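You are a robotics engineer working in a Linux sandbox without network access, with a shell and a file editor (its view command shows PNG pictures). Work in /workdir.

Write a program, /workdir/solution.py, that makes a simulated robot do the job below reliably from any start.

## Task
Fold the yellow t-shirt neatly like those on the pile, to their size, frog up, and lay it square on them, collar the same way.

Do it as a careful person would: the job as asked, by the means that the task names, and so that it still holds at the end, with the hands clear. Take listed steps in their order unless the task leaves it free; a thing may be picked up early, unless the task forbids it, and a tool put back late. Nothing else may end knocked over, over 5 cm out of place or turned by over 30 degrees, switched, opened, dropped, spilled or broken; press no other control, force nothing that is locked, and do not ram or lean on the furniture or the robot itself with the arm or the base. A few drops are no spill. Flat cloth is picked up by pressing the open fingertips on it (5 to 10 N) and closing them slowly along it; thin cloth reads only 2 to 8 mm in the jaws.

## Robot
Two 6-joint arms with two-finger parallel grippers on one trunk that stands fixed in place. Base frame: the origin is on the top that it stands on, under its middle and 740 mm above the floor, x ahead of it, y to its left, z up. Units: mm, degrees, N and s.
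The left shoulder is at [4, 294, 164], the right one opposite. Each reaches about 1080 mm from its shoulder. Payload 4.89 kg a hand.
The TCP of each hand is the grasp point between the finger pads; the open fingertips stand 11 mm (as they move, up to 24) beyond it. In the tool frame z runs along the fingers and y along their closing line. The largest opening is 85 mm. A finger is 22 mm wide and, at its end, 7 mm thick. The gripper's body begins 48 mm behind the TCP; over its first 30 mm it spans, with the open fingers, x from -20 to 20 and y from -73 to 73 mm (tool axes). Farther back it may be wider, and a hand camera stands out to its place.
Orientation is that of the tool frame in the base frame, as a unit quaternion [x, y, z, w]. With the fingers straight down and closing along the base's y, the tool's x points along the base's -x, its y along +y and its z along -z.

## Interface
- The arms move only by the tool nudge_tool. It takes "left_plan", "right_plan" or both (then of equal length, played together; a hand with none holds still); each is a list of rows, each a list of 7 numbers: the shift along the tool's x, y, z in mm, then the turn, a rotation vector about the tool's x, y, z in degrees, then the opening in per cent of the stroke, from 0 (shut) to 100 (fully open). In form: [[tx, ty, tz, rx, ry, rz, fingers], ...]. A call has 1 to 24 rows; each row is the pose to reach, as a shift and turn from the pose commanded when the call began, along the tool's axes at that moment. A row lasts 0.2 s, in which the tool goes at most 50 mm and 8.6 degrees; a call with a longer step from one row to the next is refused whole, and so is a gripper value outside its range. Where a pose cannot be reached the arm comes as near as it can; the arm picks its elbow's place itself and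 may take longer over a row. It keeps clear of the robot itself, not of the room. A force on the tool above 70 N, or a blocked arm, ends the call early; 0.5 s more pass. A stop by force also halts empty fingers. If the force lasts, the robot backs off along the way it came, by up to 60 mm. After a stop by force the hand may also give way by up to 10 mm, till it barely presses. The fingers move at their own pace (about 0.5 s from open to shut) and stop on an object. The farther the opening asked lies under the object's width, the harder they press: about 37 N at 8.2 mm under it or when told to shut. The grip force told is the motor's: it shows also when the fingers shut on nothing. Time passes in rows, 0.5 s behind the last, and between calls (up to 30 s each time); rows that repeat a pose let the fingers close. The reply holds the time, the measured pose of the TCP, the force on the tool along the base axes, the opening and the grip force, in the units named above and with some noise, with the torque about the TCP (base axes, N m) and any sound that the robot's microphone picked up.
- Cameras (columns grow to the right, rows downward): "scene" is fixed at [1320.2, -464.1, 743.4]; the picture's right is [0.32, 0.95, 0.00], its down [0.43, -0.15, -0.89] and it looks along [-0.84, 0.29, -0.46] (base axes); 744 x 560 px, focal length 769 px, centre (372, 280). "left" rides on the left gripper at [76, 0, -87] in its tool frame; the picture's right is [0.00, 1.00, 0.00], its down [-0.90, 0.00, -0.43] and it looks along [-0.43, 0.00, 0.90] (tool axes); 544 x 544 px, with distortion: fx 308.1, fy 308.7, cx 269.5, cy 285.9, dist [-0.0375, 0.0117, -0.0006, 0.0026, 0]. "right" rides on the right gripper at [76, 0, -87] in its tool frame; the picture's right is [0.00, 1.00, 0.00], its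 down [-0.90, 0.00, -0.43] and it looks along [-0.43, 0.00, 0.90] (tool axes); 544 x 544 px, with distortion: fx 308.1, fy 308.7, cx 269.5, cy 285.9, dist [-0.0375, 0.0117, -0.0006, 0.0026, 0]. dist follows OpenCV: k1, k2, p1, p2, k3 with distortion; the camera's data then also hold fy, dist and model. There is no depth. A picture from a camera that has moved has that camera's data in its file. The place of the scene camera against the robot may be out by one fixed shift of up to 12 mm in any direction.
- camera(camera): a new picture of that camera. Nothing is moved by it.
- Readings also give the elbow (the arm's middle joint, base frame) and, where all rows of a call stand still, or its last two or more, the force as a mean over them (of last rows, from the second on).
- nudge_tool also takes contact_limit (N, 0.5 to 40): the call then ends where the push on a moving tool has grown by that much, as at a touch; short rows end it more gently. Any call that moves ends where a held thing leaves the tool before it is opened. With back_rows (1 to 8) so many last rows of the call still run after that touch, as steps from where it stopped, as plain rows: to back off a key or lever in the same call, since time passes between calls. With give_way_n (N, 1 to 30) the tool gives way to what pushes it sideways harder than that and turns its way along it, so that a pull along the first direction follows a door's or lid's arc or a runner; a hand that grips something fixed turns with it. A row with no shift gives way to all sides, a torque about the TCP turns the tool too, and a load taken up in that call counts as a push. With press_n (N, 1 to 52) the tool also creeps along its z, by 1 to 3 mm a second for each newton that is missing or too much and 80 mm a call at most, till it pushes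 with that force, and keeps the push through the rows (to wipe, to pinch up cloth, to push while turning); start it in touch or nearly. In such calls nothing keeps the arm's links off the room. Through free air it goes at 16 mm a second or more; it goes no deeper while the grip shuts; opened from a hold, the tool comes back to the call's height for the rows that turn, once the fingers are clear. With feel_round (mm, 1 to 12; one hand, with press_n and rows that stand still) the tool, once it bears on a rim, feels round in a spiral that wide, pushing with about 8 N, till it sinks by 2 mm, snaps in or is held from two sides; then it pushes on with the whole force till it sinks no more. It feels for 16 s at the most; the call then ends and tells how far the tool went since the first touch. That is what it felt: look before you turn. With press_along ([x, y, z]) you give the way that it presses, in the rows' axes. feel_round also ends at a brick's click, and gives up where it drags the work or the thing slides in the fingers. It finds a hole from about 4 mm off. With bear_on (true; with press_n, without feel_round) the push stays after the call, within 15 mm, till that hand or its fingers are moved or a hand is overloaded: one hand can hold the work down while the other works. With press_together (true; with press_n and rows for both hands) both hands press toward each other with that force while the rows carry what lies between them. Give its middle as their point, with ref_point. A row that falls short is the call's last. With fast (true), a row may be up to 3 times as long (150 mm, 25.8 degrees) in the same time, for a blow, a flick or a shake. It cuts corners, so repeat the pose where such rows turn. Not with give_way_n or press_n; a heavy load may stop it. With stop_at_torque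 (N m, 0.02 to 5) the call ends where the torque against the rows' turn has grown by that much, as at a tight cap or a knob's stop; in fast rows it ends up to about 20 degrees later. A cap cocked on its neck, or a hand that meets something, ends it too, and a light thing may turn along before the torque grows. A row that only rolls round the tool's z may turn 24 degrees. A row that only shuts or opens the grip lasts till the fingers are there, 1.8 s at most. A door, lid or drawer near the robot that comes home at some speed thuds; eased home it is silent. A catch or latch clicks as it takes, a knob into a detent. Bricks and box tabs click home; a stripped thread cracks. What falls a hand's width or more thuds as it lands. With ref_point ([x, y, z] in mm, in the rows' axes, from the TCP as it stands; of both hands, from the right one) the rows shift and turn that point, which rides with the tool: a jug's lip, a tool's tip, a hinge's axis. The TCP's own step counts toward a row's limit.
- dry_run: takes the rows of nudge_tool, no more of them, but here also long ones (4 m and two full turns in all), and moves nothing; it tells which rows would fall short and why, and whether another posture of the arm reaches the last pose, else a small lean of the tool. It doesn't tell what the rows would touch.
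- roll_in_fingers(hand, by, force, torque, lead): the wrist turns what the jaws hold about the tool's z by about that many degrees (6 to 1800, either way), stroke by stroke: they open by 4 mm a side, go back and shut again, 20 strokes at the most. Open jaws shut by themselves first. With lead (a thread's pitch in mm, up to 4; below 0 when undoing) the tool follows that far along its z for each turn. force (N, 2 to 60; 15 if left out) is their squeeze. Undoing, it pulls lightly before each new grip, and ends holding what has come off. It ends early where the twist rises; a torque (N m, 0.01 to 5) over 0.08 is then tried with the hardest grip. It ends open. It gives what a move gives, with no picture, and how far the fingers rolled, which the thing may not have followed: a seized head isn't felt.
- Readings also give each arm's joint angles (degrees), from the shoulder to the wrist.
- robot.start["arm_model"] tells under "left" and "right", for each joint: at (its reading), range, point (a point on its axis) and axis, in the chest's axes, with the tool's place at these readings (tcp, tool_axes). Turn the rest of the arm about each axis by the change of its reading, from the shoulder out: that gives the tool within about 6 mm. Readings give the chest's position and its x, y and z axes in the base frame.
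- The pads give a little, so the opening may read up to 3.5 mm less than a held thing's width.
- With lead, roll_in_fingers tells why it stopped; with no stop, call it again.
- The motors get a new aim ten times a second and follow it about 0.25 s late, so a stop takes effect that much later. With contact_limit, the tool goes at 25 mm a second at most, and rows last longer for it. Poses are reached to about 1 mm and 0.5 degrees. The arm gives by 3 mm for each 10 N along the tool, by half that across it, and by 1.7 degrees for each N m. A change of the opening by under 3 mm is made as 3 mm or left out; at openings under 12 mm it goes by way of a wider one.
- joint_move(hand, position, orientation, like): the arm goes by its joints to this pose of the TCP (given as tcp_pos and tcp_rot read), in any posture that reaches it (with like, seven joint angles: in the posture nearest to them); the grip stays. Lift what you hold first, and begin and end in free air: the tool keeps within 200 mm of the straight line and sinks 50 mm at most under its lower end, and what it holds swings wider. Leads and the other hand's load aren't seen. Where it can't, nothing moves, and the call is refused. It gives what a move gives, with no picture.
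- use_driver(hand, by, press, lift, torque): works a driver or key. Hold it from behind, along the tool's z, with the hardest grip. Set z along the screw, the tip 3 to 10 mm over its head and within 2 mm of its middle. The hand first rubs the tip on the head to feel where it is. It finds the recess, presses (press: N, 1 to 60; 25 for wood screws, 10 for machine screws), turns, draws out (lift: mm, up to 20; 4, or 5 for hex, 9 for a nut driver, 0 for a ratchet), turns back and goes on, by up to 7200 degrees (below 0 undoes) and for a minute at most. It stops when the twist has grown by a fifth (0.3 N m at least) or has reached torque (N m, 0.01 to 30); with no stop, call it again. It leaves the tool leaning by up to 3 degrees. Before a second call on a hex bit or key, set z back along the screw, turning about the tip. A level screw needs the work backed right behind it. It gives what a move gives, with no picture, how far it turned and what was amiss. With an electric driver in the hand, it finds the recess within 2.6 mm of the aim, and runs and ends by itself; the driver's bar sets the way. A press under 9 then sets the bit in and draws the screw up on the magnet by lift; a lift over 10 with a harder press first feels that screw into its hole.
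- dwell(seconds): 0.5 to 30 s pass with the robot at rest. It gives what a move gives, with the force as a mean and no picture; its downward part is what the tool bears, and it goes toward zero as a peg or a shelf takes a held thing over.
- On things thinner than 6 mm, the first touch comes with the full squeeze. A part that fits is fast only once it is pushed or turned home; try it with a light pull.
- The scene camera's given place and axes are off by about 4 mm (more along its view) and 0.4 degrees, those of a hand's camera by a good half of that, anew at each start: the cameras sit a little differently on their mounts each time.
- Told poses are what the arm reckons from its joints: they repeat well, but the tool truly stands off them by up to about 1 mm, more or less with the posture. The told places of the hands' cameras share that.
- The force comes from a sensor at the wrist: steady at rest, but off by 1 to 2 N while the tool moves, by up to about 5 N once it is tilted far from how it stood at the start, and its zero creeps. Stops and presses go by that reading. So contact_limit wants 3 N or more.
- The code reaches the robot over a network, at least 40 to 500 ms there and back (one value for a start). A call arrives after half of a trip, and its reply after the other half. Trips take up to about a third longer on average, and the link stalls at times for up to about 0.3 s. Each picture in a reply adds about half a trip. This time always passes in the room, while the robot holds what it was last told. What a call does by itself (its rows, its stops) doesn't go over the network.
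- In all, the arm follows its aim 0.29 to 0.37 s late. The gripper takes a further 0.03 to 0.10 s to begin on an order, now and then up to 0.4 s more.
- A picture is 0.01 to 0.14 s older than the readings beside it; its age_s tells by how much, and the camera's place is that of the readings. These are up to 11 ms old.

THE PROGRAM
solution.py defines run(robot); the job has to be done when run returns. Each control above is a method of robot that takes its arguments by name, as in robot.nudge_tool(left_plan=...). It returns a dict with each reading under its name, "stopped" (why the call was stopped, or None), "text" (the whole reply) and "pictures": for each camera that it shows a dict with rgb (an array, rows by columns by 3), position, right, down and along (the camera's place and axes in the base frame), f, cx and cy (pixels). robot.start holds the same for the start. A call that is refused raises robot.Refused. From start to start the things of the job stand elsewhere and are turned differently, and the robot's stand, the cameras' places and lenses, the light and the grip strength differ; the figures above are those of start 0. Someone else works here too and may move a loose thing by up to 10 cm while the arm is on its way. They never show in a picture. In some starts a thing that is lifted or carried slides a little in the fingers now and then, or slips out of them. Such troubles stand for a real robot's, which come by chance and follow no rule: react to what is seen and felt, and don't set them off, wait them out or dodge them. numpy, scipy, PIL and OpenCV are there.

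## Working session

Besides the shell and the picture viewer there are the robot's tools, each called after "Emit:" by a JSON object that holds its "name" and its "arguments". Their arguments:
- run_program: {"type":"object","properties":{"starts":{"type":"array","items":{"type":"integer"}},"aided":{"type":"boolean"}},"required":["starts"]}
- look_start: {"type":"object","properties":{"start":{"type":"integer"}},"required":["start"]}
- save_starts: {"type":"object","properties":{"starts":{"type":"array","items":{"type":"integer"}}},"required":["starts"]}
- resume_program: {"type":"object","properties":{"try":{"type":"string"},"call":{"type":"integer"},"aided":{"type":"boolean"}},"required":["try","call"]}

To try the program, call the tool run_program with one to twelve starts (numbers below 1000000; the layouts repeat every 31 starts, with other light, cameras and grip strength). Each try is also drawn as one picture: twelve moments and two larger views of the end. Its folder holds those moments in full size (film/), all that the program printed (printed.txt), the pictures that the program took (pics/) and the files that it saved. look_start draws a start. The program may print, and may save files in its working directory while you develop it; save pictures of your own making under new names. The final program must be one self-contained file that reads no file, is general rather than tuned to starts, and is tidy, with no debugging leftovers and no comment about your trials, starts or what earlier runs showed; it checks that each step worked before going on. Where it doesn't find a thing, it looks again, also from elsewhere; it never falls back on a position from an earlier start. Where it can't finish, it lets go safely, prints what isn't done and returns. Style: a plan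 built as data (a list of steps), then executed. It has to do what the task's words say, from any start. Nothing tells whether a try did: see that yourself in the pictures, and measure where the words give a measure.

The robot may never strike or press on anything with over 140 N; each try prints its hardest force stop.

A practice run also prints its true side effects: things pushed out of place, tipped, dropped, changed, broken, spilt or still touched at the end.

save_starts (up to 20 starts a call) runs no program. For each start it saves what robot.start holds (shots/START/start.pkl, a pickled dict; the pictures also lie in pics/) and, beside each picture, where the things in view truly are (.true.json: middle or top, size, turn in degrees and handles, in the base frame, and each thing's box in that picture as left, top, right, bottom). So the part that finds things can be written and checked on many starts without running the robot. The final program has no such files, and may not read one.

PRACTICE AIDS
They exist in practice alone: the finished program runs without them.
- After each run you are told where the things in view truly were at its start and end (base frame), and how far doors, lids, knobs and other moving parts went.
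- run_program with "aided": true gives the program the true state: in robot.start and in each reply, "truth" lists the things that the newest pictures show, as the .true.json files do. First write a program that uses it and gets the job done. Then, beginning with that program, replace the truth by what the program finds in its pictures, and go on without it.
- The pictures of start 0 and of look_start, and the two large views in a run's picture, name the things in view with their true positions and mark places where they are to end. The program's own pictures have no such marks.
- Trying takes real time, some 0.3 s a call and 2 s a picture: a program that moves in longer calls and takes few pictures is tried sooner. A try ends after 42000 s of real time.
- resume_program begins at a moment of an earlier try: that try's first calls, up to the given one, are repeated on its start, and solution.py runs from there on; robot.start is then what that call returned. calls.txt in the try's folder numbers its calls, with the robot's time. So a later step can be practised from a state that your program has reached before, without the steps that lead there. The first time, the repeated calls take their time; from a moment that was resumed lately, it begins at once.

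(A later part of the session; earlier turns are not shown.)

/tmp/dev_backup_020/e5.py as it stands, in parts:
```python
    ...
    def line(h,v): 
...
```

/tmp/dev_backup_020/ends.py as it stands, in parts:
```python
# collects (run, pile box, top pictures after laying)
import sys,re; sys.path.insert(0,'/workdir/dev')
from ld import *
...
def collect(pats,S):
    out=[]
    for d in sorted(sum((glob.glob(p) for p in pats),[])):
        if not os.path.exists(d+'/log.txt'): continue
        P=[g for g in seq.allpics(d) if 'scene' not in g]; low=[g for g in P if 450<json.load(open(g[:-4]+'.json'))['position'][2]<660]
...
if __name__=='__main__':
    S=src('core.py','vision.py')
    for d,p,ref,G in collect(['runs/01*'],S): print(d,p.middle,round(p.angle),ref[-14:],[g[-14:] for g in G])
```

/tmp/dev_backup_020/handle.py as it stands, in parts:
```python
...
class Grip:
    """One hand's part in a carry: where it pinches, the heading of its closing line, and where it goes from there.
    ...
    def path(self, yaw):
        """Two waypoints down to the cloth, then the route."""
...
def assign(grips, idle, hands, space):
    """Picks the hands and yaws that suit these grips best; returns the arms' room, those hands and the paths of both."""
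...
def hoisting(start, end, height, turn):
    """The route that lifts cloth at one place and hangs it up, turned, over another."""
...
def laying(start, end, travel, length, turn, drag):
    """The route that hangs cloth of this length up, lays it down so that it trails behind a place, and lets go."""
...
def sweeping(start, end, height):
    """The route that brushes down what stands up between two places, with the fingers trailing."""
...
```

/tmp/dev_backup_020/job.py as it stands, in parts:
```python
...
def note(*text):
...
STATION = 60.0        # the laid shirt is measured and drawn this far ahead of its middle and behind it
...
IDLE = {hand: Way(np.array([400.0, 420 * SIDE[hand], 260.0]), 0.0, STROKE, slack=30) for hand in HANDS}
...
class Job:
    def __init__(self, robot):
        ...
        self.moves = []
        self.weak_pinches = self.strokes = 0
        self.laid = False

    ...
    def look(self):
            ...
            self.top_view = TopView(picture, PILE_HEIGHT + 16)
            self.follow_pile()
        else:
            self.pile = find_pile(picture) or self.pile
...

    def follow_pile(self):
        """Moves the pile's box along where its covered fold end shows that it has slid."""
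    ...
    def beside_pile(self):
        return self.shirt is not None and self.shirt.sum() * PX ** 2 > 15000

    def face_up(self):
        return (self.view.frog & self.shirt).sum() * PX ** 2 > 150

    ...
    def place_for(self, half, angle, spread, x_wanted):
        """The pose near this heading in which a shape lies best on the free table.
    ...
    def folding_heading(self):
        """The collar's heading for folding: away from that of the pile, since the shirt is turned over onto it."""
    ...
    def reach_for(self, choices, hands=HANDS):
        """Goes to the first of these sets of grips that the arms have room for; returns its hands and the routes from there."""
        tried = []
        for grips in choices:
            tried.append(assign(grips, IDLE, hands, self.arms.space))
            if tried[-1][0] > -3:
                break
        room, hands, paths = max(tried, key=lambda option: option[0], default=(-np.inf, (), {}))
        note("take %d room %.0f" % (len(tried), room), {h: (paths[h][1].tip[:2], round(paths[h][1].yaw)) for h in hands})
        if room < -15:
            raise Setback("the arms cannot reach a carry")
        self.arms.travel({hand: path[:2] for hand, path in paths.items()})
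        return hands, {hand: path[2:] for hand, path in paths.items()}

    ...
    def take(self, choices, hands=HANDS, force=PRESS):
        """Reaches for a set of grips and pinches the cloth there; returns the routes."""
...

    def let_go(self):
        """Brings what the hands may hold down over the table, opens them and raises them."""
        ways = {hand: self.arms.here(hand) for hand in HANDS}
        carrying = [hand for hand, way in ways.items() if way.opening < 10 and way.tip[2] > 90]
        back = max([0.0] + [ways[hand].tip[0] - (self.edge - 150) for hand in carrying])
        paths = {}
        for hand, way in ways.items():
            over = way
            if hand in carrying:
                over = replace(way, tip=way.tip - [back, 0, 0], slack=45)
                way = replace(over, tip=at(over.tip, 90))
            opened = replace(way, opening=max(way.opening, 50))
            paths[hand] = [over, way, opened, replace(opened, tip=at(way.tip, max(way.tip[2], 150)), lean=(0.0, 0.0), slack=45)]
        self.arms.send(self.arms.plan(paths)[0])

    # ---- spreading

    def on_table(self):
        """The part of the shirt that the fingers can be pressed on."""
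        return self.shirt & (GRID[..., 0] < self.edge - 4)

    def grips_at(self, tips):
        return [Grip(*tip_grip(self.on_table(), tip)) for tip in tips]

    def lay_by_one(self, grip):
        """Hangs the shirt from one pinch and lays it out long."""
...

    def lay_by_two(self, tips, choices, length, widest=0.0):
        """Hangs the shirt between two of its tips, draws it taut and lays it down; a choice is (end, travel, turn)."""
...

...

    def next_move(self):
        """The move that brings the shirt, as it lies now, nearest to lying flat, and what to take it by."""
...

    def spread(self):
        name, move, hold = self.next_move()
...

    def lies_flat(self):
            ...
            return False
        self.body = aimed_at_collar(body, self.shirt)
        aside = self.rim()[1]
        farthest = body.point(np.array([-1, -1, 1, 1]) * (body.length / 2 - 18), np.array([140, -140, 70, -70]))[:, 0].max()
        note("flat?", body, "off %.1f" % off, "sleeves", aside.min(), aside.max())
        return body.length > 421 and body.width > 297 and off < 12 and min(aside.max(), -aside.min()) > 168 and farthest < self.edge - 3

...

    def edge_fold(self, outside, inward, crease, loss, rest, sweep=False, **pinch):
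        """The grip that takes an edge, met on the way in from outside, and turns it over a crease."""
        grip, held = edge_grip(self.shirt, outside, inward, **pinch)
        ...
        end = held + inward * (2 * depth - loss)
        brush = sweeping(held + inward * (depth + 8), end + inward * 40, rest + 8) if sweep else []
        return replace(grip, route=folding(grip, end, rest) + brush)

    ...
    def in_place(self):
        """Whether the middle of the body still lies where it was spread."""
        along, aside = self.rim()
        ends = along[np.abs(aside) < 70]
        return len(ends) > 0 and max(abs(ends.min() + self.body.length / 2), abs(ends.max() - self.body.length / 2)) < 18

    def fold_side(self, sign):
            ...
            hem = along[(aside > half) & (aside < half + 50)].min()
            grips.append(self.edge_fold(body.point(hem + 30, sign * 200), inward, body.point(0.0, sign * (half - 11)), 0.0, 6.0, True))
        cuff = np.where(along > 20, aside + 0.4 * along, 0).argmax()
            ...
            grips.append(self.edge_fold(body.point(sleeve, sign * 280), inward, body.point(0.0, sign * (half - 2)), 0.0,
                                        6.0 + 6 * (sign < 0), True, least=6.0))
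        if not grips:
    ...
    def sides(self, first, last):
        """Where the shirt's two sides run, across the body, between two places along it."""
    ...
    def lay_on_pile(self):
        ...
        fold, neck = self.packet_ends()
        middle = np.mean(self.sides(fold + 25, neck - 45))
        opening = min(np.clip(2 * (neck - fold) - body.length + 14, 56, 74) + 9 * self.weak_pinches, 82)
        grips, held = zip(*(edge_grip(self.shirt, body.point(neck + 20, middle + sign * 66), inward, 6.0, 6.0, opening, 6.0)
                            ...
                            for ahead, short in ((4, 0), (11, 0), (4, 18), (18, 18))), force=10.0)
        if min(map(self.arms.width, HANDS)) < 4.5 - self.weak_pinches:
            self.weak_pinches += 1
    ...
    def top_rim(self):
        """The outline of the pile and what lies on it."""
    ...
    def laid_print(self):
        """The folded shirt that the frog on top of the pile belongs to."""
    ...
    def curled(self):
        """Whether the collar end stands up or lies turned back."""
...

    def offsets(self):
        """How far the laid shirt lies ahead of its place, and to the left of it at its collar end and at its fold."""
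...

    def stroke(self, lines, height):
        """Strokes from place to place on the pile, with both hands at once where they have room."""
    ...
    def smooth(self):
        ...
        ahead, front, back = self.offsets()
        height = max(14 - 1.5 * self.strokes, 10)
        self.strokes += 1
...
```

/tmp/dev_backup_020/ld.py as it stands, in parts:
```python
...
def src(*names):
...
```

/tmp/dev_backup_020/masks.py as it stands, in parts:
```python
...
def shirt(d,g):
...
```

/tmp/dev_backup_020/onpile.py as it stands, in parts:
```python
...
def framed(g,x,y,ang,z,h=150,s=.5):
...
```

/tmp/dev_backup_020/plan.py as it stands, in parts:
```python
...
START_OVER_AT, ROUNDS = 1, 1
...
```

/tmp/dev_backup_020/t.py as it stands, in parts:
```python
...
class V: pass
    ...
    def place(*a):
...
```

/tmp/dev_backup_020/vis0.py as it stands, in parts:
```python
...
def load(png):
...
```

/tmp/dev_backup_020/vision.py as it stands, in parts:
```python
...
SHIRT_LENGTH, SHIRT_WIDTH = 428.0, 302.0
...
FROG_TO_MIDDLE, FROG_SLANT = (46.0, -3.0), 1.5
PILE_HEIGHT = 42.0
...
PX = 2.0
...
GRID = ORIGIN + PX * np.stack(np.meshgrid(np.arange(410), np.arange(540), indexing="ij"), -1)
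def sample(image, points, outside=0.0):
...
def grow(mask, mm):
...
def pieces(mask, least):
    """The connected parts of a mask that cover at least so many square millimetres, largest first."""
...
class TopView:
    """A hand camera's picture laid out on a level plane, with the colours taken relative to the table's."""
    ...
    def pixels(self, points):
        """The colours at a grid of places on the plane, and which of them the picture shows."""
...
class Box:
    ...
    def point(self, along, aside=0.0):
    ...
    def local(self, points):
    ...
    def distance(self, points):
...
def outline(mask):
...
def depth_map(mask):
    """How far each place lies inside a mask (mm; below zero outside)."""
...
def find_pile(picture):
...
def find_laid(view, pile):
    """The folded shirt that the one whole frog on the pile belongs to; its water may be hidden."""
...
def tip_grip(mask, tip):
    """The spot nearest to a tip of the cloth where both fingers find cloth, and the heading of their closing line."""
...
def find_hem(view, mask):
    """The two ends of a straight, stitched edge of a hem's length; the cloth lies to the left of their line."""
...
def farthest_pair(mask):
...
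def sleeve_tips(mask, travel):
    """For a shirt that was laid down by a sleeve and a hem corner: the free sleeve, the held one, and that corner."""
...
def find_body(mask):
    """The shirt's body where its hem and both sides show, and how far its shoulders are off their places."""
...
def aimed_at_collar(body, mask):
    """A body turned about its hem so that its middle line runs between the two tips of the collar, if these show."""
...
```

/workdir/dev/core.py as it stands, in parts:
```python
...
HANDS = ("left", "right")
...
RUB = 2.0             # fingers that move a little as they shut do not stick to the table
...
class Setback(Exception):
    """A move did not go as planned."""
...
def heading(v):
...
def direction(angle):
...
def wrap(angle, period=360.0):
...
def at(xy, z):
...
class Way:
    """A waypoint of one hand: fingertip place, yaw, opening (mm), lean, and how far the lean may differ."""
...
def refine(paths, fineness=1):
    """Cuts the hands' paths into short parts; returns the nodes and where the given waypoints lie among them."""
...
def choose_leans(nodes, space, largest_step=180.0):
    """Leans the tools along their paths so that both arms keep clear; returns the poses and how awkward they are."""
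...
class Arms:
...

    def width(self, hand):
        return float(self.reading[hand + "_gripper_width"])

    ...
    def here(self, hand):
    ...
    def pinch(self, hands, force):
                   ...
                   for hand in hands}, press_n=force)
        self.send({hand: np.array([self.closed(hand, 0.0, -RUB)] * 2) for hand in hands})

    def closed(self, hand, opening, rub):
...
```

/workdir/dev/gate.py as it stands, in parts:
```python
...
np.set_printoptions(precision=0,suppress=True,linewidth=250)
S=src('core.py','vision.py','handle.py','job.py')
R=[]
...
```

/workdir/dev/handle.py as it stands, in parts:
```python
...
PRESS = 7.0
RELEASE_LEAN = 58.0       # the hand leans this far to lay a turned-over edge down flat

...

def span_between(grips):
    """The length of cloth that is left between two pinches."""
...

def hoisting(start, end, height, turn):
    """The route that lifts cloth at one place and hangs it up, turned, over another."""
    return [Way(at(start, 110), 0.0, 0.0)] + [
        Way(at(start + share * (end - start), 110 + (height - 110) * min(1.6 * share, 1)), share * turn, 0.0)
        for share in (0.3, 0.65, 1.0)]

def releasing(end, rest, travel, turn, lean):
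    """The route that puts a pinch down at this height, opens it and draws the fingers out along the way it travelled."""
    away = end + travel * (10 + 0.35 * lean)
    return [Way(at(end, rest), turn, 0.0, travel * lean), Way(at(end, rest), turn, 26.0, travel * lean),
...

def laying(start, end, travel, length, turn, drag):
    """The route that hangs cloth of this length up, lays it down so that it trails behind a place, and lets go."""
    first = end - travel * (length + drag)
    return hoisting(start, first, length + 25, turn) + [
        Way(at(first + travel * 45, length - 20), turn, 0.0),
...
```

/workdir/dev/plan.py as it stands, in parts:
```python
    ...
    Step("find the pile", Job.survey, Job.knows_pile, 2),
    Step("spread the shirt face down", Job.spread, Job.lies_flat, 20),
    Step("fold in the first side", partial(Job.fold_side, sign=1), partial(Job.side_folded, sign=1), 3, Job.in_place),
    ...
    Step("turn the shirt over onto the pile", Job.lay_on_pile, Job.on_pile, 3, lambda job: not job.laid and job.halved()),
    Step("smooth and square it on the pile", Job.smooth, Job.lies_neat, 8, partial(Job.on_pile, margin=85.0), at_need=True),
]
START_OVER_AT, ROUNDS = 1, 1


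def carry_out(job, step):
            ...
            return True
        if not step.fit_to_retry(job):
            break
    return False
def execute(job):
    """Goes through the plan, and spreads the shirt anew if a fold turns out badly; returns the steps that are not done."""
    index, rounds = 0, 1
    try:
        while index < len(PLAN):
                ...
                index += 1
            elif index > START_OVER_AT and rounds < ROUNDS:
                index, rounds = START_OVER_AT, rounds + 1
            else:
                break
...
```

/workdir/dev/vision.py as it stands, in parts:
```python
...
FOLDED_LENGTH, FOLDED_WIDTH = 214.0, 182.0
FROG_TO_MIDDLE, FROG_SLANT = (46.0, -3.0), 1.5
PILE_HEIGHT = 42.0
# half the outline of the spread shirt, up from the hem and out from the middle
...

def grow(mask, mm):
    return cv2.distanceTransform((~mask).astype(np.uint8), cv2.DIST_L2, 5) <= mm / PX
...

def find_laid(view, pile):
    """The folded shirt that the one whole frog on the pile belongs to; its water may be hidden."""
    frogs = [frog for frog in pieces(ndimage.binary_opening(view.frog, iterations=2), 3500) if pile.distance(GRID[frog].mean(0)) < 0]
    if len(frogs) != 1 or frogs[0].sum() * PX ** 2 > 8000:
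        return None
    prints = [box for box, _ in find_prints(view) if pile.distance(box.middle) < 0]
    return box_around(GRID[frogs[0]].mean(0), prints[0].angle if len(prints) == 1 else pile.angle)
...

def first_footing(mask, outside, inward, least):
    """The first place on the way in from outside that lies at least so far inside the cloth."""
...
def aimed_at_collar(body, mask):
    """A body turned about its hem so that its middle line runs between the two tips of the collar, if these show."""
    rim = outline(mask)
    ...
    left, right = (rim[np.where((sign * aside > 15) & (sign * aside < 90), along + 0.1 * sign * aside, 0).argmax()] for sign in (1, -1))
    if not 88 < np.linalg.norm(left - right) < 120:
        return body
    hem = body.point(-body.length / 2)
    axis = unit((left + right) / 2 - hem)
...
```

View /workdir/view/a.png

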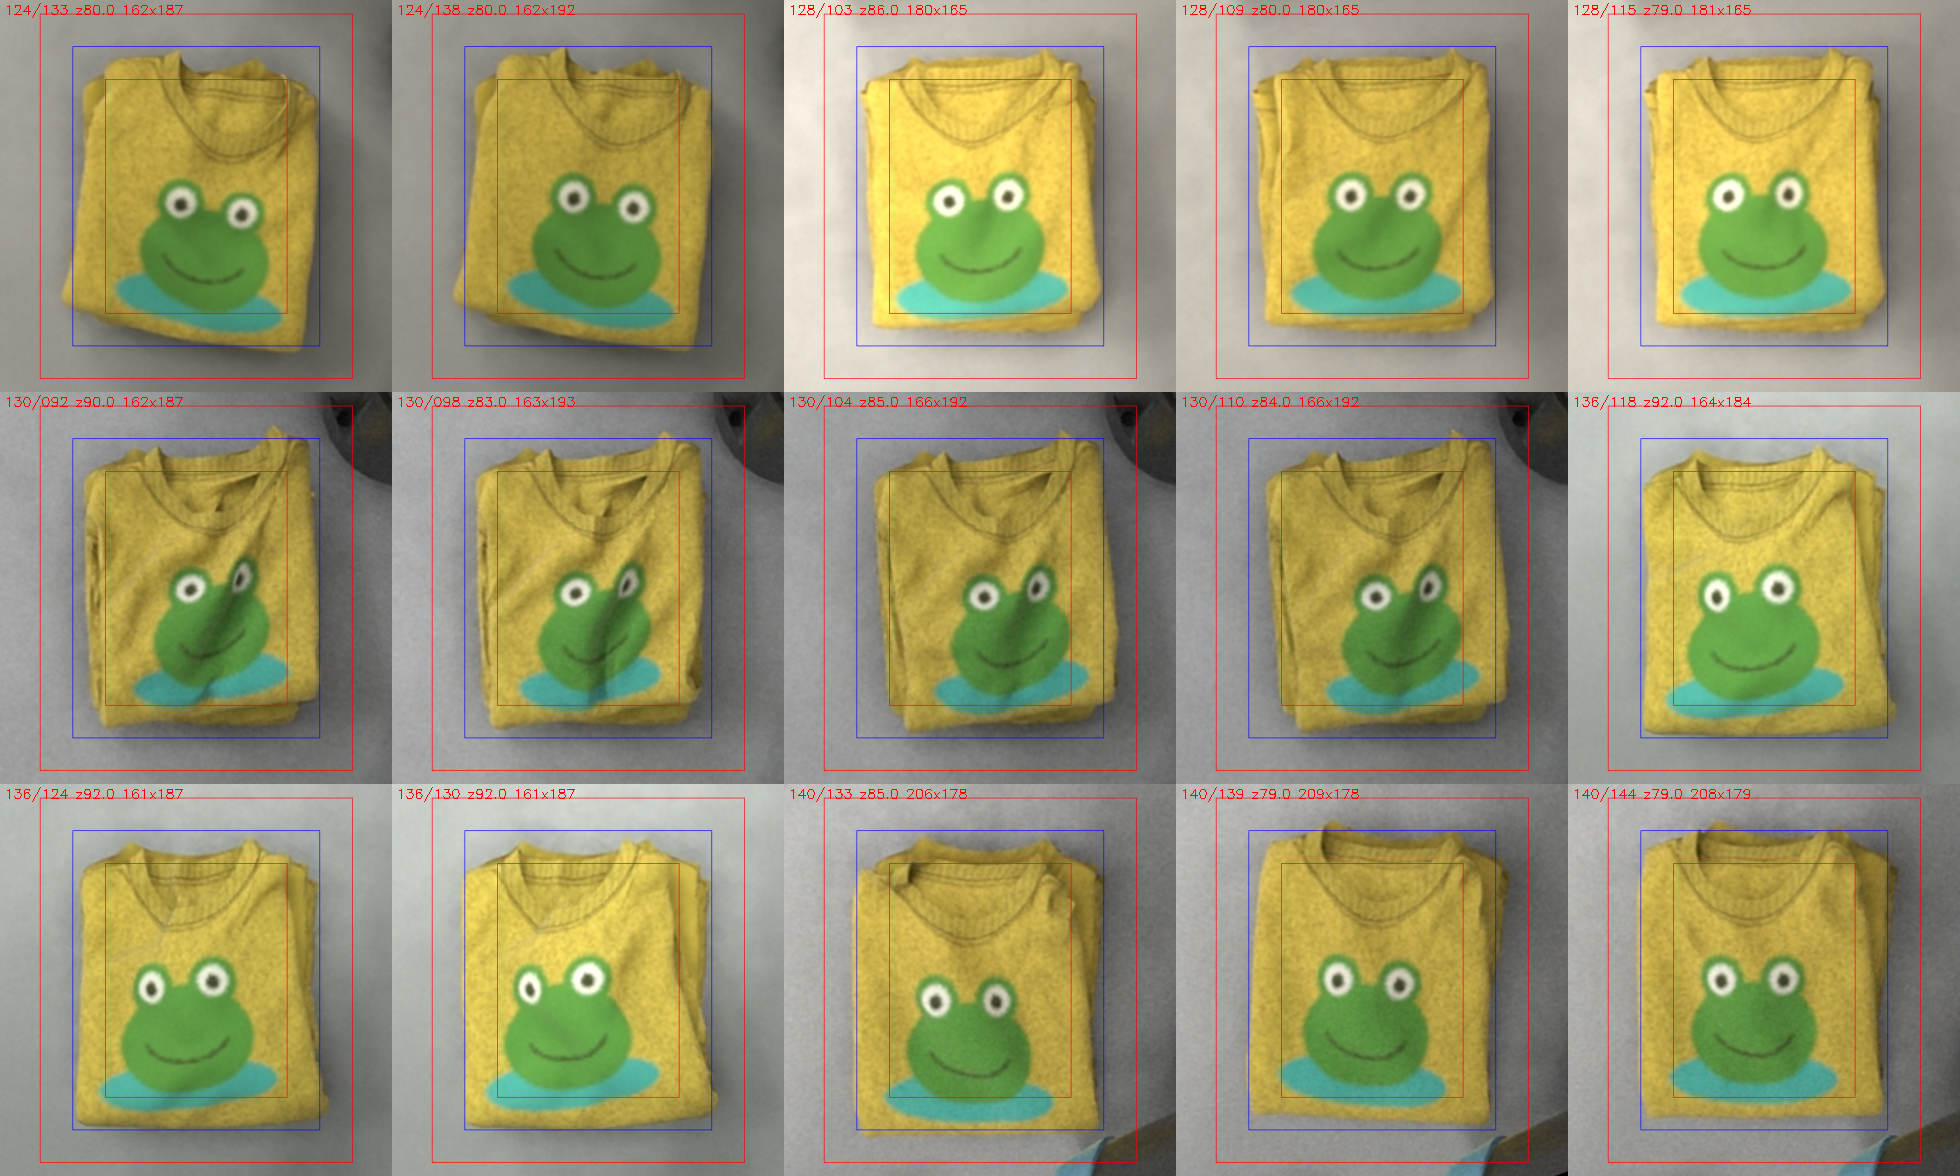

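```bash
cd /workdir && cat > dev/wrinkle.py <<'EOF'
import sys; sys.path.insert(0,'/workdir/dev')
from ends import *
from fake import Fake
import onpile
from scipy import ndimage
np.set_printoptions(precision=0,suppress=True,linewidth=250)
S=src('core.py','vision.py','handle.py','job.py')
ims=[];lab=[]
def meas(v,p):
    fr=[f for f in S.pieces(ndimage.binary_opening(v.frog,iterations=2),3500) if p.distance(S.GRID[f].mean(0))<0]
    if len(fr)!=1: return None
    f=fr[0]; laid=S.find_laid(v,p)
    if not laid: return None
    L=laid.local(S.GRID[f]); w=np.ptp(L[:,1]); h=np.ptp(L[:,0])
    # shading of plain cloth and frog
    pl=laid.point(*np.meshgrid(np.arange(-80,56,1.),np.arange(-70,71,1.)))
    rgb=v.pixels(pl)[0]; r,g,b=cv2.GaussianBlur(rgb,(0,0),1.).transpose(2,0,1)
    out=[]
    cloth=S.sample(v.cloth&~S.grow(v.frog|v.water,5),pl)>.9; green=S.sample(ndimage.binary_erosion(f,iterations=2),pl)>.9
    sh=np.log(rgb[...,1]); 
    res=np.zeros_like(sh); ok=np.zeros(sh.shape,bool)
    for m in (cloth,green):
        s1=cv2.medianBlur(((sh-np.median(sh[m]))*200+128).clip(0,255).astype('u1'),9).astype('f')/200-.64
        res[m]=s1[m]; ok|=m
    return f.sum()*4,w,h,np.percentile(res[cloth],[3,97]),np.percentile(res[green],[5,95])
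for d,p,ref,G in collect(sys.argv[1:],S):
    txt=open(d+'/log.txt').read(); hand='left' if p.middle[1]>0 else 'right'
    tail=txt[txt.rindex('packet'):]
    Z=re.findall(r'pic '+hand+r' ?(.*)',tail); last=None
    p=S.find_pile(load(ref)) or p
    r=meas(S.TopView(load(ref),42.),p); k=0
    for g,z in zip(G,Z):
        if z and z==last: continue
        last=z; m=meas(S.TopView(load(g),58.),p); k+=1
        if not m or not r or k>3: continue
        t='a%.2f w%.2f h%.2f c%.2f g%.2f'%(m[0]/r[0],m[1]/r[1],m[2]/r[2],np.ptp(m[3]),np.ptp(m[4]))
        print(d[5:],g.split('/')[-1][:3],t,'ref',r[0],'%.0f %.0f c%.2f g%.2f'%(r[1],r[2],np.ptp(r[3]),np.ptp(r[4])))
        ims.append(onpile.framed(g,*p.middle,p.angle,58.,s=1.)); lab.append(d.split('start')[1]+' '+t)
montage(ims,'view/a.png',6,325,lab)
EOF
python3 dev/wrinkle.py 'runs/019*' 'runs/020*' 'runs/018*'
```

```text
018_start62 084 a0.99 w1.09 h0.92 c0.64 g0.31 ref 5752 92 78 c0.19 g0.12
018_start65 089 a1.08 w1.07 h1.04 c0.24 g0.19 ref 5644 91 78 c0.26 g0.12
018_start69 134 a0.96 w0.97 h1.04 c0.67 g0.34 ref 5800 92 79 c0.26 g0.11
018_start75 078 a0.97 w0.99 h0.97 c0.60 g0.21 ref 5760 92 79 c0.19 g0.11
018_start75 083 a0.99 w0.99 h1.01 c0.59 g0.26 ref 5760 92 79 c0.19 g0.11
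018_start75 089 a1.04 w1.01 h1.06 c0.59 g0.18 ref 5760 92 79 c0.19 g0.11
018_start82 096 a1.02 w1.03 h1.07 c0.48 g0.18 ref 5644 91 78 c0.21 g0.11
019_start109 091 a1.02 w1.05 h0.98 c0.25 g0.17 ref 5836 92 79 c0.22 g0.12
019_start109 097 a1.06 w1.05 h1.04 c0.19 g0.13 ref 5836 92 79 c0.22 g0.12
019_start109 102 a1.08 w1.06 h1.06 c0.31 g0.13 ref 5836 92 79 c0.22 g0.12
019_start115 108 a1.06 w1.05 h1.03 c0.26 g0.20 ref 5744 92 78 c0.25 g0.11
019_start115 116 a1.02 w1.03 h1.04 c0.24 g0.29 ref 5744 92 78 c0.25 g0.11
019_start115 122 a1.05 w1.04 h1.06 c0.21 g0.25 ref 5744 92 78 c0.25 g0.11
019_start93 089 a1.06 w1.03 h1.05 c0.21 g0.16 ref 5780 92 79 c0.19 g0.12
019_start96 076 a0.96 w1.01 h0.97 c0.53 g0.22 ref 5660 91 78 c0.27 g0.12
019_start96 082 a0.99 w1.01 h1.04 c0.35 g0.16 ref 5660 91 78 c0.27 g0.12
019_start98 088 a1.04 w1.03 h1.04 c0.51 g0.19 ref 5568 91 77 c0.22 g0.11
019_start98 094 a1.10 w1.05 h1.10 c0.45 g0.20 ref 5568 91 77 c0.22 g0.11
019_start99 120 a1.04 w1.03 h1.02 c0.45 g0.15 ref 5688 92 79 c0.22 g0.13
019_start99 126 a1.08 w1.07 h1.05 c0.23 g0.12 ref 5688 92 79 c0.22 g0.13
020_start124 133 a1.04 w1.06 h1.02 c0.31 g0.19 ref 5780 92 80 c0.20 g0.15
020_start124 138 a1.05 w1.05 h1.03 c0.23 g0.16 ref 5780 92 80 c0.20 g0.15
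020_start127 105 a1.08 w1.04 h1.09 c0.28 g0.24 ref 5784 93 79 c0.26 g0.12
020_start127 111 a1.03 w1.03 h1.06 c0.28 g0.22 ref 5784 93 79 c0.26 g0.12
020_start127 117 a1.00 w1.01 h1.05 c0.27 g0.28 ref 5784 93 79 c0.26 g0.12
020_start128 103 a1.06 w1.04 h1.02 c0.19 g0.17 ref 5704 92 78 c0.25 g0.14
020_start128 109 a1.05 w1.03 h1.05 c0.25 g0.17 ref 5704 92 78 c0.25 g0.14
020_start128 115 a1.06 w1.04 h1.05 c0.18 g0.17 ref 5704 92 78 c0.25 g0.14
020_start130 092 a0.89 w0.93 h1.01 c0.37 g0.52 ref 5796 92 79 c0.22 g0.15
020_start130 098 a0.84 w0.89 h1.03 c0.40 g0.51 ref 5796 92 79 c0.22 g0.15
020_start130 104 a0.92 w0.96 h1.03 c0.33 g0.38 ref 5796 92 79 c0.22 g0.15
020_start136 118 a1.09 w1.06 h1.06 c0.19 g0.16 ref 5872 93 80 c0.18 g0.12
020_start136 124 a1.11 w1.06 h1.07 c0.18 g0.16 ref 5872 93 80 c0.18 g0.12
020_start136 130 a1.04 w1.03 h1.04 c0.27 g0.15 ref 5872 93 80 c0.18 g0.12
020_start140 133 a1.00 w1.00 h1.01 c0.28 g0.24 ref 5828 92 79 c0.24 g0.13
020_start140 139 a1.03 w1.02 h1.01 c0.25 g0.21 ref 5828 92 79 c0.24 g0.13
020_start140 144 a1.02 w1.01 h1.02 c0.22 g0.18 ref 5828 92 79 c0.24 g0.13
020_start146 109 a1.01 w1.02 h1.03 c0.63 g0.25 ref 5820 93 79 c0.27 g0.12
020_start146 117 a1.01 w1.03 h1.01 c0.42 g0.19 ref 5820 93 79 c0.27 g0.12
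020_start146 123 a1.00 w1.03 h1.00 c0.45 g0.20 ref 5820 93 79 c0.27 g0.12
```

View /workdir/view/a.png

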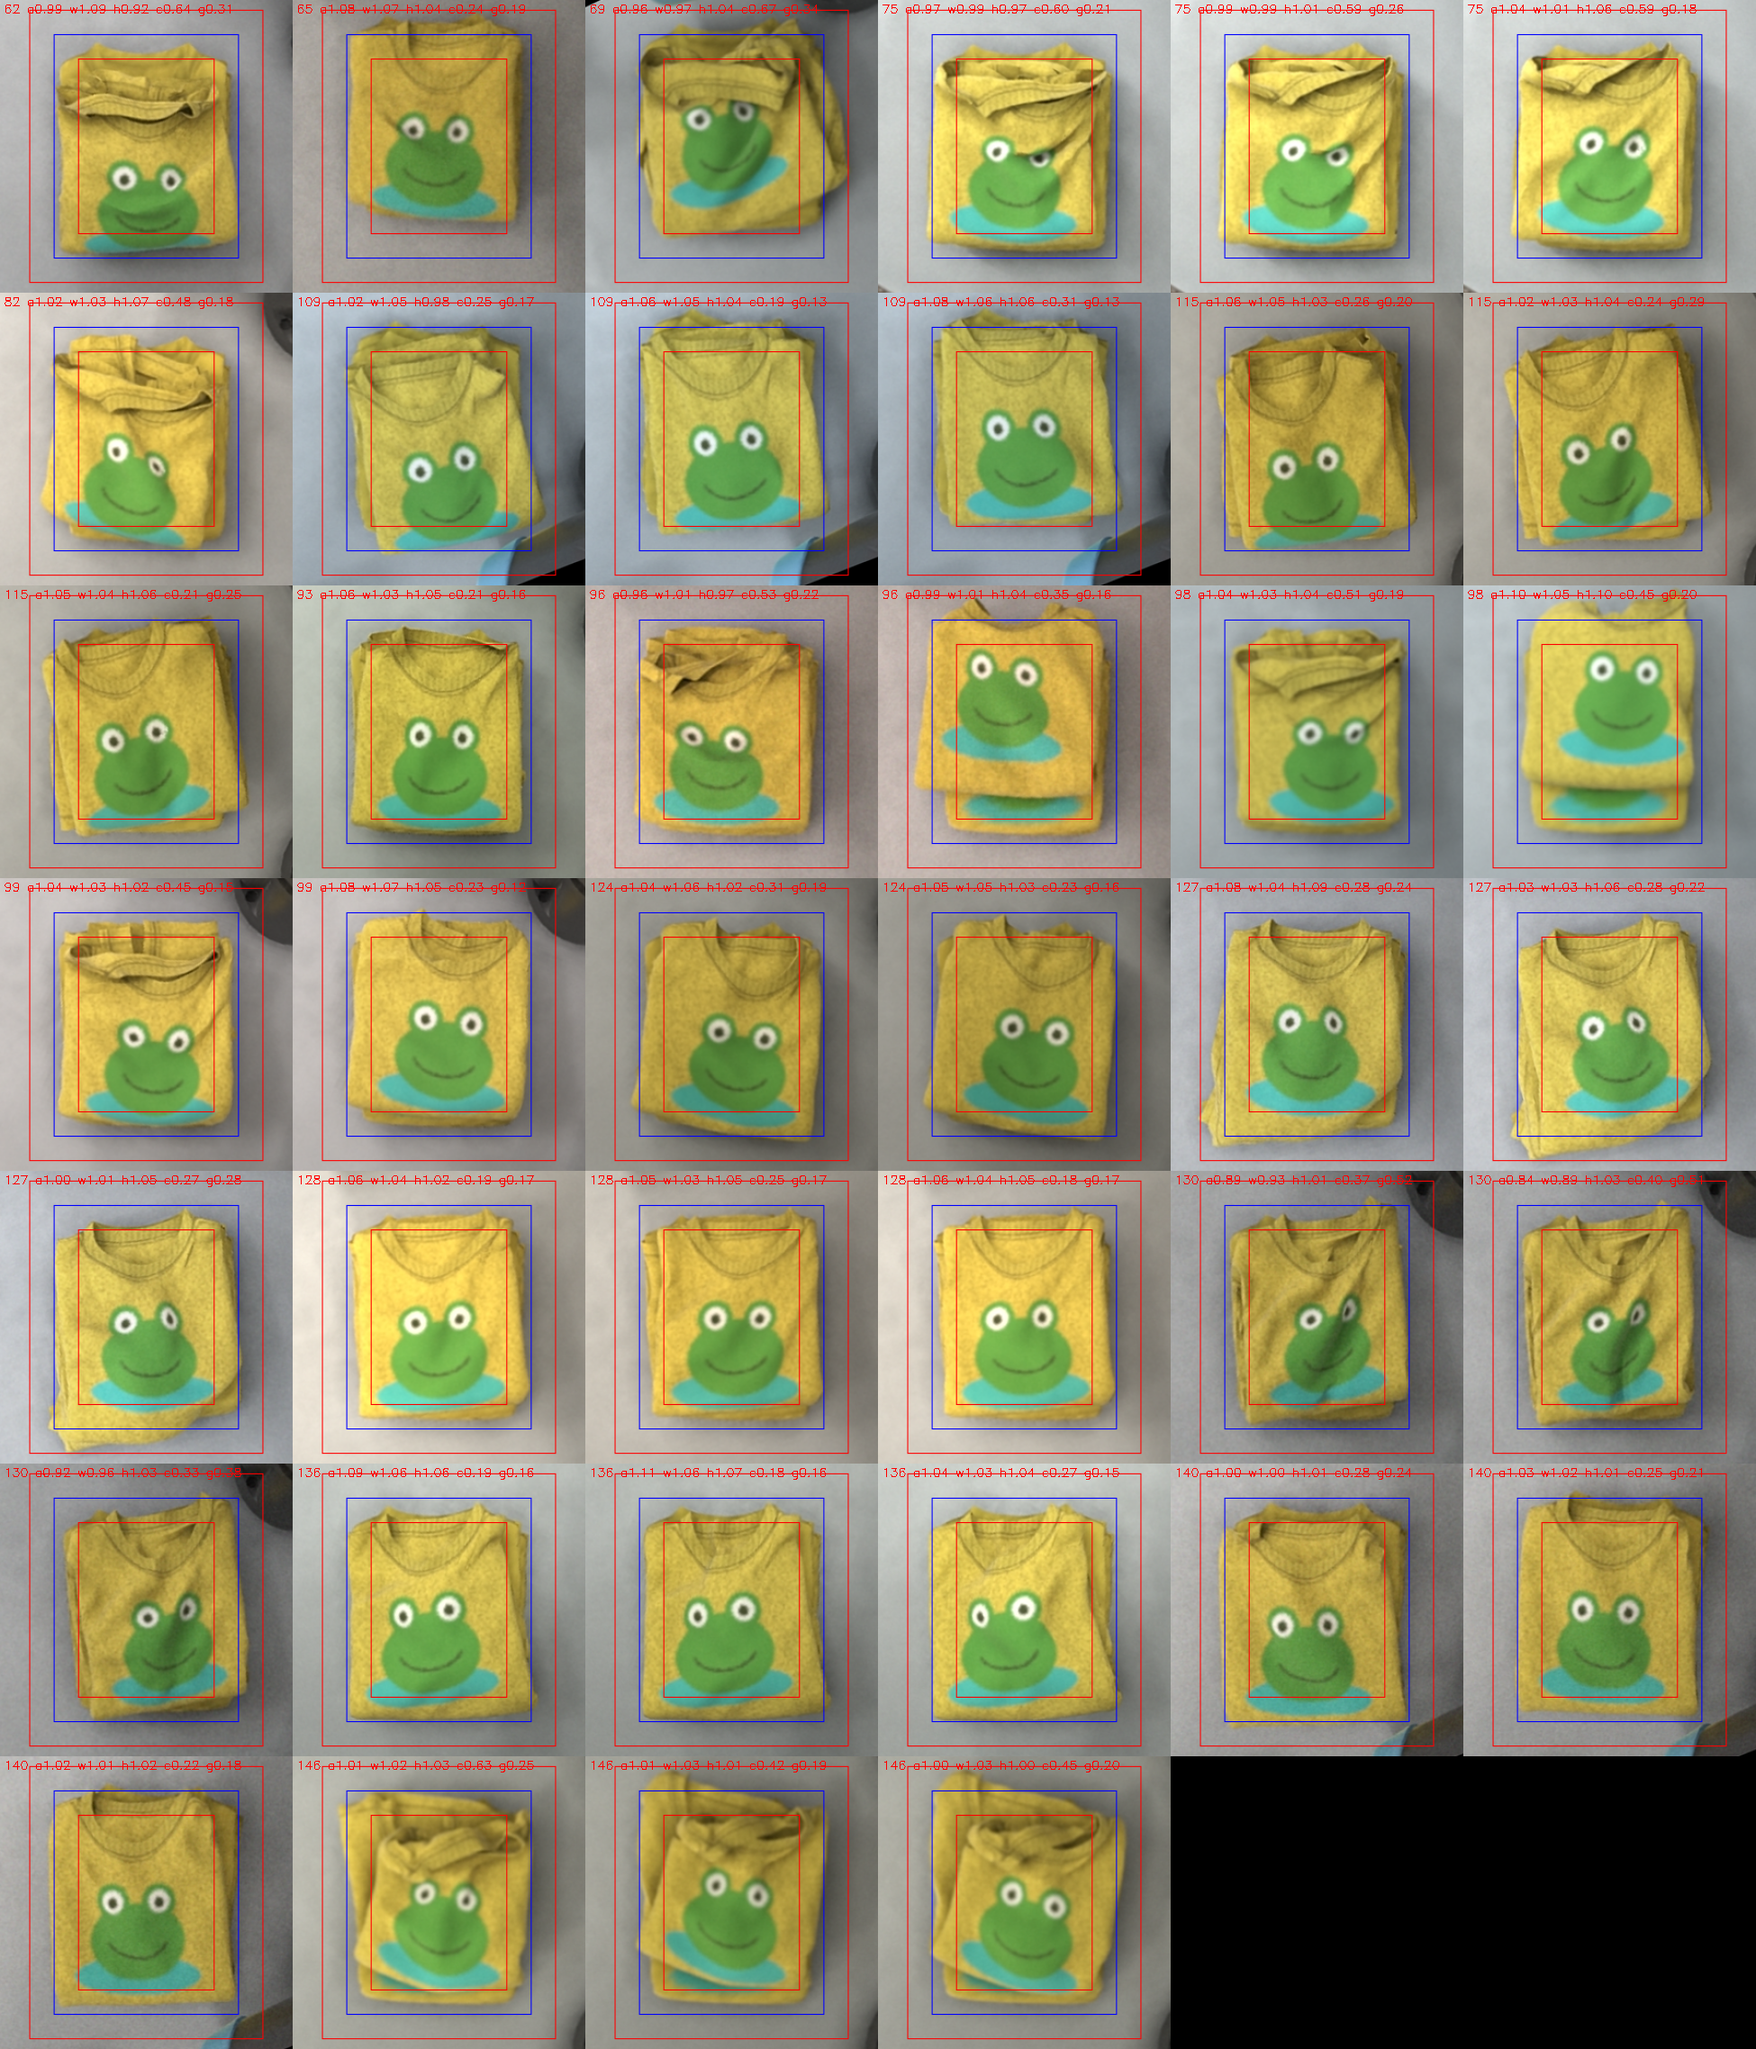

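```bash
cd /workdir && cp -r dev /tmp/dev_backup_021 && python3 - <<'EOF'
import re
def sub(path, a, b):
    s=open(path).read(); assert s.count(a)==1,(path,a,s.count(a)); open(path,'w').write(s.replace(a,b))
C,V,H,J,P=['dev/%s.py'%n for n in 'core vision handle job plan'.split()]

# core
sub(C,'''        self.send({hand: np.array([self.closed(hand, 0.0, -RUB)] * 2) for hand in hands})
''','''        self.send({hand: np.array([self.closed(hand, 0.0, -RUB)] * 4) for hand in hands})
''')
sub(C,'''    def width(self, hand):
''','''    def time(self):
        return self.reading["t"] - self.robot.start["t"]

    def width(self, hand):
''')

# vision
sub(V,'''def find_laid(view, pile):
    """The folded shirt that the one whole frog on the pile belongs to; its water may be hidden."""
    frogs = [frog for frog in pieces(ndimage.binary_opening(view.frog, iterations=2), 3500) if pile.distance(GRID[frog].mean(0)) < 0]
    if len(frogs) != 1 or frogs[0].sum() * PX ** 2 > 8000:
        return None
''','''def frogs_on(view, pile):
    return [frog for frog in pieces(ndimage.binary_opening(view.frog, iterations=2), 3500) if pile.distance(GRID[frog].mean(0)) < 0]


def find_laid(view, pile):
    """The folded shirt that the one whole frog on the pile belongs to; its water may be hidden."""
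    frogs = frogs_on(view, pile)
    if len(frogs) != 1 or area(frogs[0]) > 1.35 * FROG_AREA:
        return None
''')
sub(V,'''FROG_TO_MIDDLE, FROG_SLANT = (46.0, -3.0), 1.5
''','''FROG_TO_MIDDLE, FROG_SLANT, FROG_AREA = (46.0, -3.0), 1.5, 5900.0
''')
sub(V,'''def grow(mask, mm):''','''def area(mask):
    return mask.sum() * PX ** 2


def grow(mask, mm):''')
sub(V,'''    """A body turned about its hem so that its middle line runs between the two tips of the collar, if these show."""''',
'''    """A body turned about its hem so that its middle line runs between the two tips of the collar; None unless both show."""''')
sub(V,'''    if not 88 < np.linalg.norm(left - right) < 120:
        return body
''','''    if not 88 < np.linalg.norm(left - right) < 120:
        return None
''')
sub(V,'''def first_footing(''','''def spaced(points, gap, count):
    """The first few of these points that keep a gap between them."""
    kept = []
    while len(points) and len(kept) < count:
        kept.append(points[0])
        points = points[np.linalg.norm(points - points[0], axis=1) > gap]
    return kept


def first_footing(''')

# handle
sub(H,'''def span_between(grips):''','''def pinch_lean(paths, space):
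    """How far the hands must lean to get down to the cloth."""
    poses = choose_leans(refine({hand: path[:2] for hand, path in paths.items()})[0], space)[0]
    return max(path[1].level * np.linalg.norm(poses[hand][-1, 5:] - path[1].lean) for hand, path in paths.items())


def span_between(grips):''')
sub(H,'''def hoisting(start, end, height, turn):
    """The route that lifts cloth at one place and hangs it up, turned, over another."""
    return [Way(at(start, 110), 0.0, 0.0)] + [
        Way(at(start + share * (end - start), 110 + (height - 110) * min(1.6 * share, 1)), share * turn, 0.0)
''','''def hoisting(start, end, height, turn, clear):
    """The route that lifts cloth straight up to a clear height and hangs it up, turned, over another place."""
    return [Way(at(start, clear), 0.0, 0.0)] + [
        Way(at(start + share * (end - start), clear + (height - clear) * min(1.6 * share, 1)), share * turn, 0.0)
''')
sub(H,'def laying(start, end, travel, length, turn, drag):','def laying(start, end, travel, length, turn, drag, clear=110.0):')
sub(H,'hoisting(start, first, length + 25, turn)','hoisting(start, first, length + 25, turn, clear)')
sub(H,'away = end + travel * (10 + 0.35 * lean)','away = end + travel * (10 + 0.75 * lean)')
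sub(H,'''RELEASE_LEAN = 58.0 ''','''PINCH_LEAN = 20.0         # a hand that leans farther gathers the cloth badly
RELEASE_LEAN = 58.0 ''')

# job
sub(J,'''        self.weak_pinches = self.strokes = 0
''','''        self.misses = self.weak_pinches = self.strokes = 0
        self.off_middle = 0.0
''')
sub(J,'''            self.follow_pile()
''','')
s=open(J).read()
s=re.sub(r'    def follow_pile\(self\):.*?\n\n(?=    def beside_pile)','',s,flags=re.S)
s=s.replace('self.shirt.sum() * PX ** 2 > 15000','area(self.shirt) > 15000').replace('(self.view.frog & self.shirt).sum() * PX ** 2 > 150','area(self.view.frog & self.shirt) > 150')
open(J,'w').write(s)
sub(J,'''        """Goes to the first of these sets of grips that the arms have room for; returns its hands and the routes from there."""
        tried = []
        for grips in choices:
            tried.append(assign(grips, IDLE, hands, self.arms.space))
            if tried[-1][0] > -3:
                break
        room, hands, paths = max(tried, key=lambda option: option[0], default=(-np.inf, (), {}))
        note("take %d room %.0f" % (len(tried), room), {h: (paths[h][1].tip[:2], round(paths[h][1].yaw)) for h in hands})
        if room < -15:
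            raise Setback("the arms cannot reach a carry")
        self.arms.travel''','''        """Goes to the first of these sets of grips that the arms can take with ease; returns its hands and the routes from there."""
        tried = []
        for grips in choices:
            room, order, paths = assign(grips, IDLE, hands, self.arms.space)
            if room > -15:
                strain = max(-3 - room, 0) + max(pinch_lean(paths, self.arms.space) - PINCH_LEAN, 0)
                tried.append((round(strain), order, paths))
                if tried[-1][0] == 0:
                    break
        if not tried:
            raise Setback("the arms cannot reach a carry")
        strain, hands, paths = min(tried, key=lambda option: option[0])
        note("take %d strain %.0f" % (len(tried), strain), {h: (paths[h][1].tip[:2], round(paths[h][1].yaw)) for h in hands})
        self.arms.travel''')
s=open(J).read()
a=s.index('    def let_go(self):'); b=s.index('    # ---- spreading')
s=s[:a]+'''    def let_go(self):
        """Brings what the hands may hold down over the free table, opens them and raises them."""
        ways = {hand: self.arms.here(hand) for hand in HANDS}
        carrying = [hand for hand, way in ways.items() if way.opening < 10 and way.tip[2] > 90]
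        shift = np.zeros(3)
        if carrying:
            x, y, _ = np.mean([ways[hand].tip for hand in carrying], 0)
            shift[:2] = np.clip(x, 350, self.edge - 150) - x, -self.side * np.clip(-self.side * y, 0, 280) - y
        plans = []
        for share in ([1, 1, 0], [1, 0, 0], [0, 0, 0]):
            paths = {}
            for hand, way in ways.items():
                over = way = replace(way, slack=45 * (way.tip[2] > 90))
                if hand in carrying:
                    over = replace(way, tip=way.tip + shift * share)
                    way = replace(over, tip=at(over.tip, 90))
                opened = replace(way, opening=max(way.opening, 50))
                paths[hand] = [over, way, opened, replace(opened, tip=at(way.tip, max(way.tip[2], 150)), lean=(0.0, 0.0), slack=45)]
            plans.append(self.arms.plan(paths))
        self.arms.send(max(plans, key=lambda plan: min(plan[1], -5))[0])

'''+s[b:]
a=s.index('    def lay_by_one(self, grip):'); b=s.index('    def lay_by_two(')
s=s[:a]+'''    def single_grips(self):
        """Where one hand may pick the shirt up, the best places first: by its tips, or else by its top."""
        if self.laid and not self.beside_pile():
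            return [Grip(self.pile.middle + [ahead, -aside * self.side], 45.0 * self.side, top=PILE_HEIGHT + 25)
                    for ahead, aside in ((0, 40), (40, 20), (-30, 30), (0, 0))]
        mask = self.on_table()
        rim, points = outline(mask), GRID[mask]
        far = self.pile.distance(rim) if self.laid else np.linalg.norm(rim - points.mean(0), axis=1)
        grips = [Grip(*tip_grip(mask, tip), top=10) for tip in spaced(rim[np.argsort(-far)], 70, 5)]
        return grips + [Grip(points[depth_map(mask)[mask].argmax()], 90.0, top=20)]

    def lay_by_one(self, grips):
        """Hangs the shirt from one pinch and lays it out long; after a miss another grip comes first."""
        middle, travel = self.place_for([[-270, 70, 20], [-170, 135, 20], [0, 110, 20], [200, 0, 30]], -90 * self.side, 30, 400)
        first = self.misses % len(grips)
        self.misses += 1
        self.arms.move(self.take(
            [replace(grip, route=laying(grip.spot, middle + 200 * travel, travel, 460,
                                        np.clip(wrap(heading(travel) - grip.closing + 90, 180), -45, 45), -10, 110 + 190 * self.laid))]
            for grip in grips[first:] + grips[:first]))
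        self.misses, self.laid = 0, False

'''+s[b:]
a=s.index('    def next_move(self):'); b=s.index('    def spread(self):')
s=s[:a]+'''    def corners_toward(self, angle):
        """The shirt's two outermost corners on one side, with the cloth to the left of their line."""
        rim = outline(self.on_table())
        return [rim[(rim @ direction(angle + turn)).argmax()] for turn in (-45, 45)]

    def next_move(self):
        """The move that brings the shirt, as it lies now, nearest to lying flat, and what to take it by."""
        if 0 < len(self.moves) < 9 and not self.laid:
            last, twice = self.moves[-1], self.moves[-2:] == self.moves[-1:] * 2
            body, off = find_body(self.shirt)
            hem = find_hem(self.view, self.shirt) if last != "one" else None
            ends = farthest_pair(self.on_table())
            note("body", body, "off %.0f" % off, "hem", hem, "ends", ends, "face up", self.face_up())
            if last == "shoulders":
                trailing = self.corners_toward(heading(-self.travel))
                hem = trailing if 240 < np.linalg.norm(trailing[0] - trailing[1]) < 330 else hem
            elif body and body.length > 370 and off < 20:
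                if last in ("hem", "turn") and (twice or self.face_up() or body.width < 297):
                    return "shoulders", self.lay_by_shoulders, body
                hem = self.corners_toward(body.angle + 180)
            if hem and not (twice and last in ("hem", "turn")):
                near_enough = abs(wrap(heading(hem[1] - hem[0]) + 90 - self.folding_heading())) < 135
                return "hem" if near_enough else "turn", self.lay_by_hem, hem
            if last == "ends" or last == "sleeves" and not twice:
                return "sleeves", self.lay_by_sleeves, sleeve_tips(self.on_table(), self.travel)
            if last not in ("sleeves", "dropped") and np.linalg.norm(ends[0] - ends[1]) > 320:
                return "ends", self.lay_by_ends, ends
        return "one", self.lay_by_one, self.single_grips()

'''+s[b:]
open(J,'w').write(s)
sub(J,'''        self.body = aimed_at_collar(body, self.shirt)
        aside''','''        self.body = aimed_at_collar(body, self.shirt)
        if self.body is None:
            note("no collar")
            return False
        aside''')
sub(J,'''        """Whether the middle of the body still lies where it was spread."""''','''        """Whether the body still lies at full length near where it was spread."""''')
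sub(J,'''max(abs(ends.min() + self.body.length / 2), abs(ends.max() - self.body.length / 2)) < 18''','''abs(np.ptp(ends) - SHIRT_LENGTH) < 22 and abs(ends.min() + ends.max()) / 2 < 35''')
sub(J,'''    def edge_fold(self, outside, inward, crease, loss, rest, sweep=False, **pinch):
        """The grip that takes an edge, met on the way in from outside, and turns it over a crease."""''','''    def edge_fold(self, outside, inward, crease, loss, rest, **pinch):
        """The grip that takes an edge, met on the way in from outside, turns it over a crease and brushes it down."""''')
sub(J,'''        brush = sweeping(held + inward * (depth + 8), end + inward * 40, rest + 8) if sweep else []
''','''        brush = sweeping(end - inward * min(depth - loss - 8, 100), end + inward * 40, rest + 8)
''')
sub(J,'0.0, 6.0, True))','0.0, 6.0))')
sub(J,'6.0 + 6 * (sign < 0), True, least=6.0','6.0 + 6 * (sign < 0), least=6.0')
sub(J,'''        middle = np.mean(self.sides(fold + 25, neck - 45))
''','''        middle = self.off_middle = np.mean(self.sides(fold + 25, neck - 45))
''')
sub(J,'< 4.5 - self.weak_pinches','< 5.5 - self.weak_pinches')
s=open(J).read()
a=s.index('    def offsets(self):'); b=s.index('    def stroke(self')
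s=s[:a]+'''    def wrinkled(self):
        """Whether a wrinkle takes up part of the frog."""
        return area(frogs_on(self.top_view, self.pile)[0]) < 0.93 * FROG_AREA

    def offsets(self):
        """How far the laid shirt lies ahead of its place, and to the left of it at its collar end and at its fold.

        Sideways, this is the mean of what the frog and the outline tell."""
        laid = self.laid_print()
        along, aside = self.pile.local(self.top_rim()).T
        offsets = [self.pile.local(laid.middle)[0] - 2]
        for station in (STATION, -STATION):
            near = aside[np.abs(along - station) < 20]
            offsets.append((self.pile.local(laid.point(station, -self.off_middle))[1] + near.max() + near.min()) / 2)
        note("offsets", np.round(offsets))
        return offsets

    def on_pile(self, margin=70.0):
        """Whether the shirt lies frog up on the pile, collar the same way, with all of it within a margin of the edges."""
        laid = self.laid and not self.beside_pile() and self.laid_print()
        if not laid:
            return False
        shift, turn = self.pile.local(laid.middle), wrap(laid.angle - self.pile.angle)
        beyond = self.pile.distance(self.top_rim()).max()
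        note("on pile", shift, turn, beyond, area(frogs_on(self.top_view, self.pile)[0]))
        return max(np.abs(shift).max(), beyond) < margin and abs(turn) < 4 + 0.3 * margin

    def lies_neat(self):
        """Whether the shirt lies smooth and square on the pile; the more strokes it has had, the less exactly it need lie."""
        play = min(10 + 2 * self.strokes, 16)
        return self.on_pile(20.0) and not self.curled() and not self.wrinkled() and np.abs(self.offsets()).max() < play

    def worth_stroking(self):
        """Whether what is amiss on the pile is something that strokes can mend."""
        return self.on_pile(85.0) and (self.curled() or np.abs(self.offsets()).max() > 7)

'''+s[b:]
s=s.replace('max(14 - 1.5 * self.strokes, 10)','max(14 - 1.5 * self.strokes, 11)')
open(J,'w').write(s)

# plan
sub(P,'Job.lies_neat, 8, partial(Job.on_pile, margin=85.0), at_need=True','Job.lies_neat, 5, Job.worth_stroking, at_need=True')
sub(P,'Job.lies_flat, 20)','Job.lies_flat, 30)')
sub(P,'START_OVER_AT, ROUNDS = 1, 1\n','''START_OVER_AT = 1
LAST_START, TIME_LIMIT = 520.0, 750.0       # seconds
''')
sub(P,'''        if not step.fit_to_retry(job):
''','''        if job.arms.time() > TIME_LIMIT or not step.fit_to_retry(job):
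''')
sub(P,'    index, rounds = 0, 1\n','    index = 0\n')
sub(P,'''            elif index > START_OVER_AT and rounds < ROUNDS:
                index, rounds = START_OVER_AT, rounds + 1
''','''            elif index > START_OVER_AT and job.arms.time() < LAST_START:
                index = START_OVER_AT
''')
EOF
grep -n "self.moves" dev/job.py
```

```text
25:        self.moves = []
280:        if 0 < len(self.moves) < 9 and not self.laid:
281:            last, twice = self.moves[-1], self.moves[-2:] == self.moves[-1:] * 2
305:        self.moves = [] if name == "one" else self.moves
306:        self.moves.append("dropped")
308:        self.moves[-1] = name
311:        if self.laid or self.moves[-1] not in ("hem", "turn") or self.face_up():
348:        self.moves = []
```

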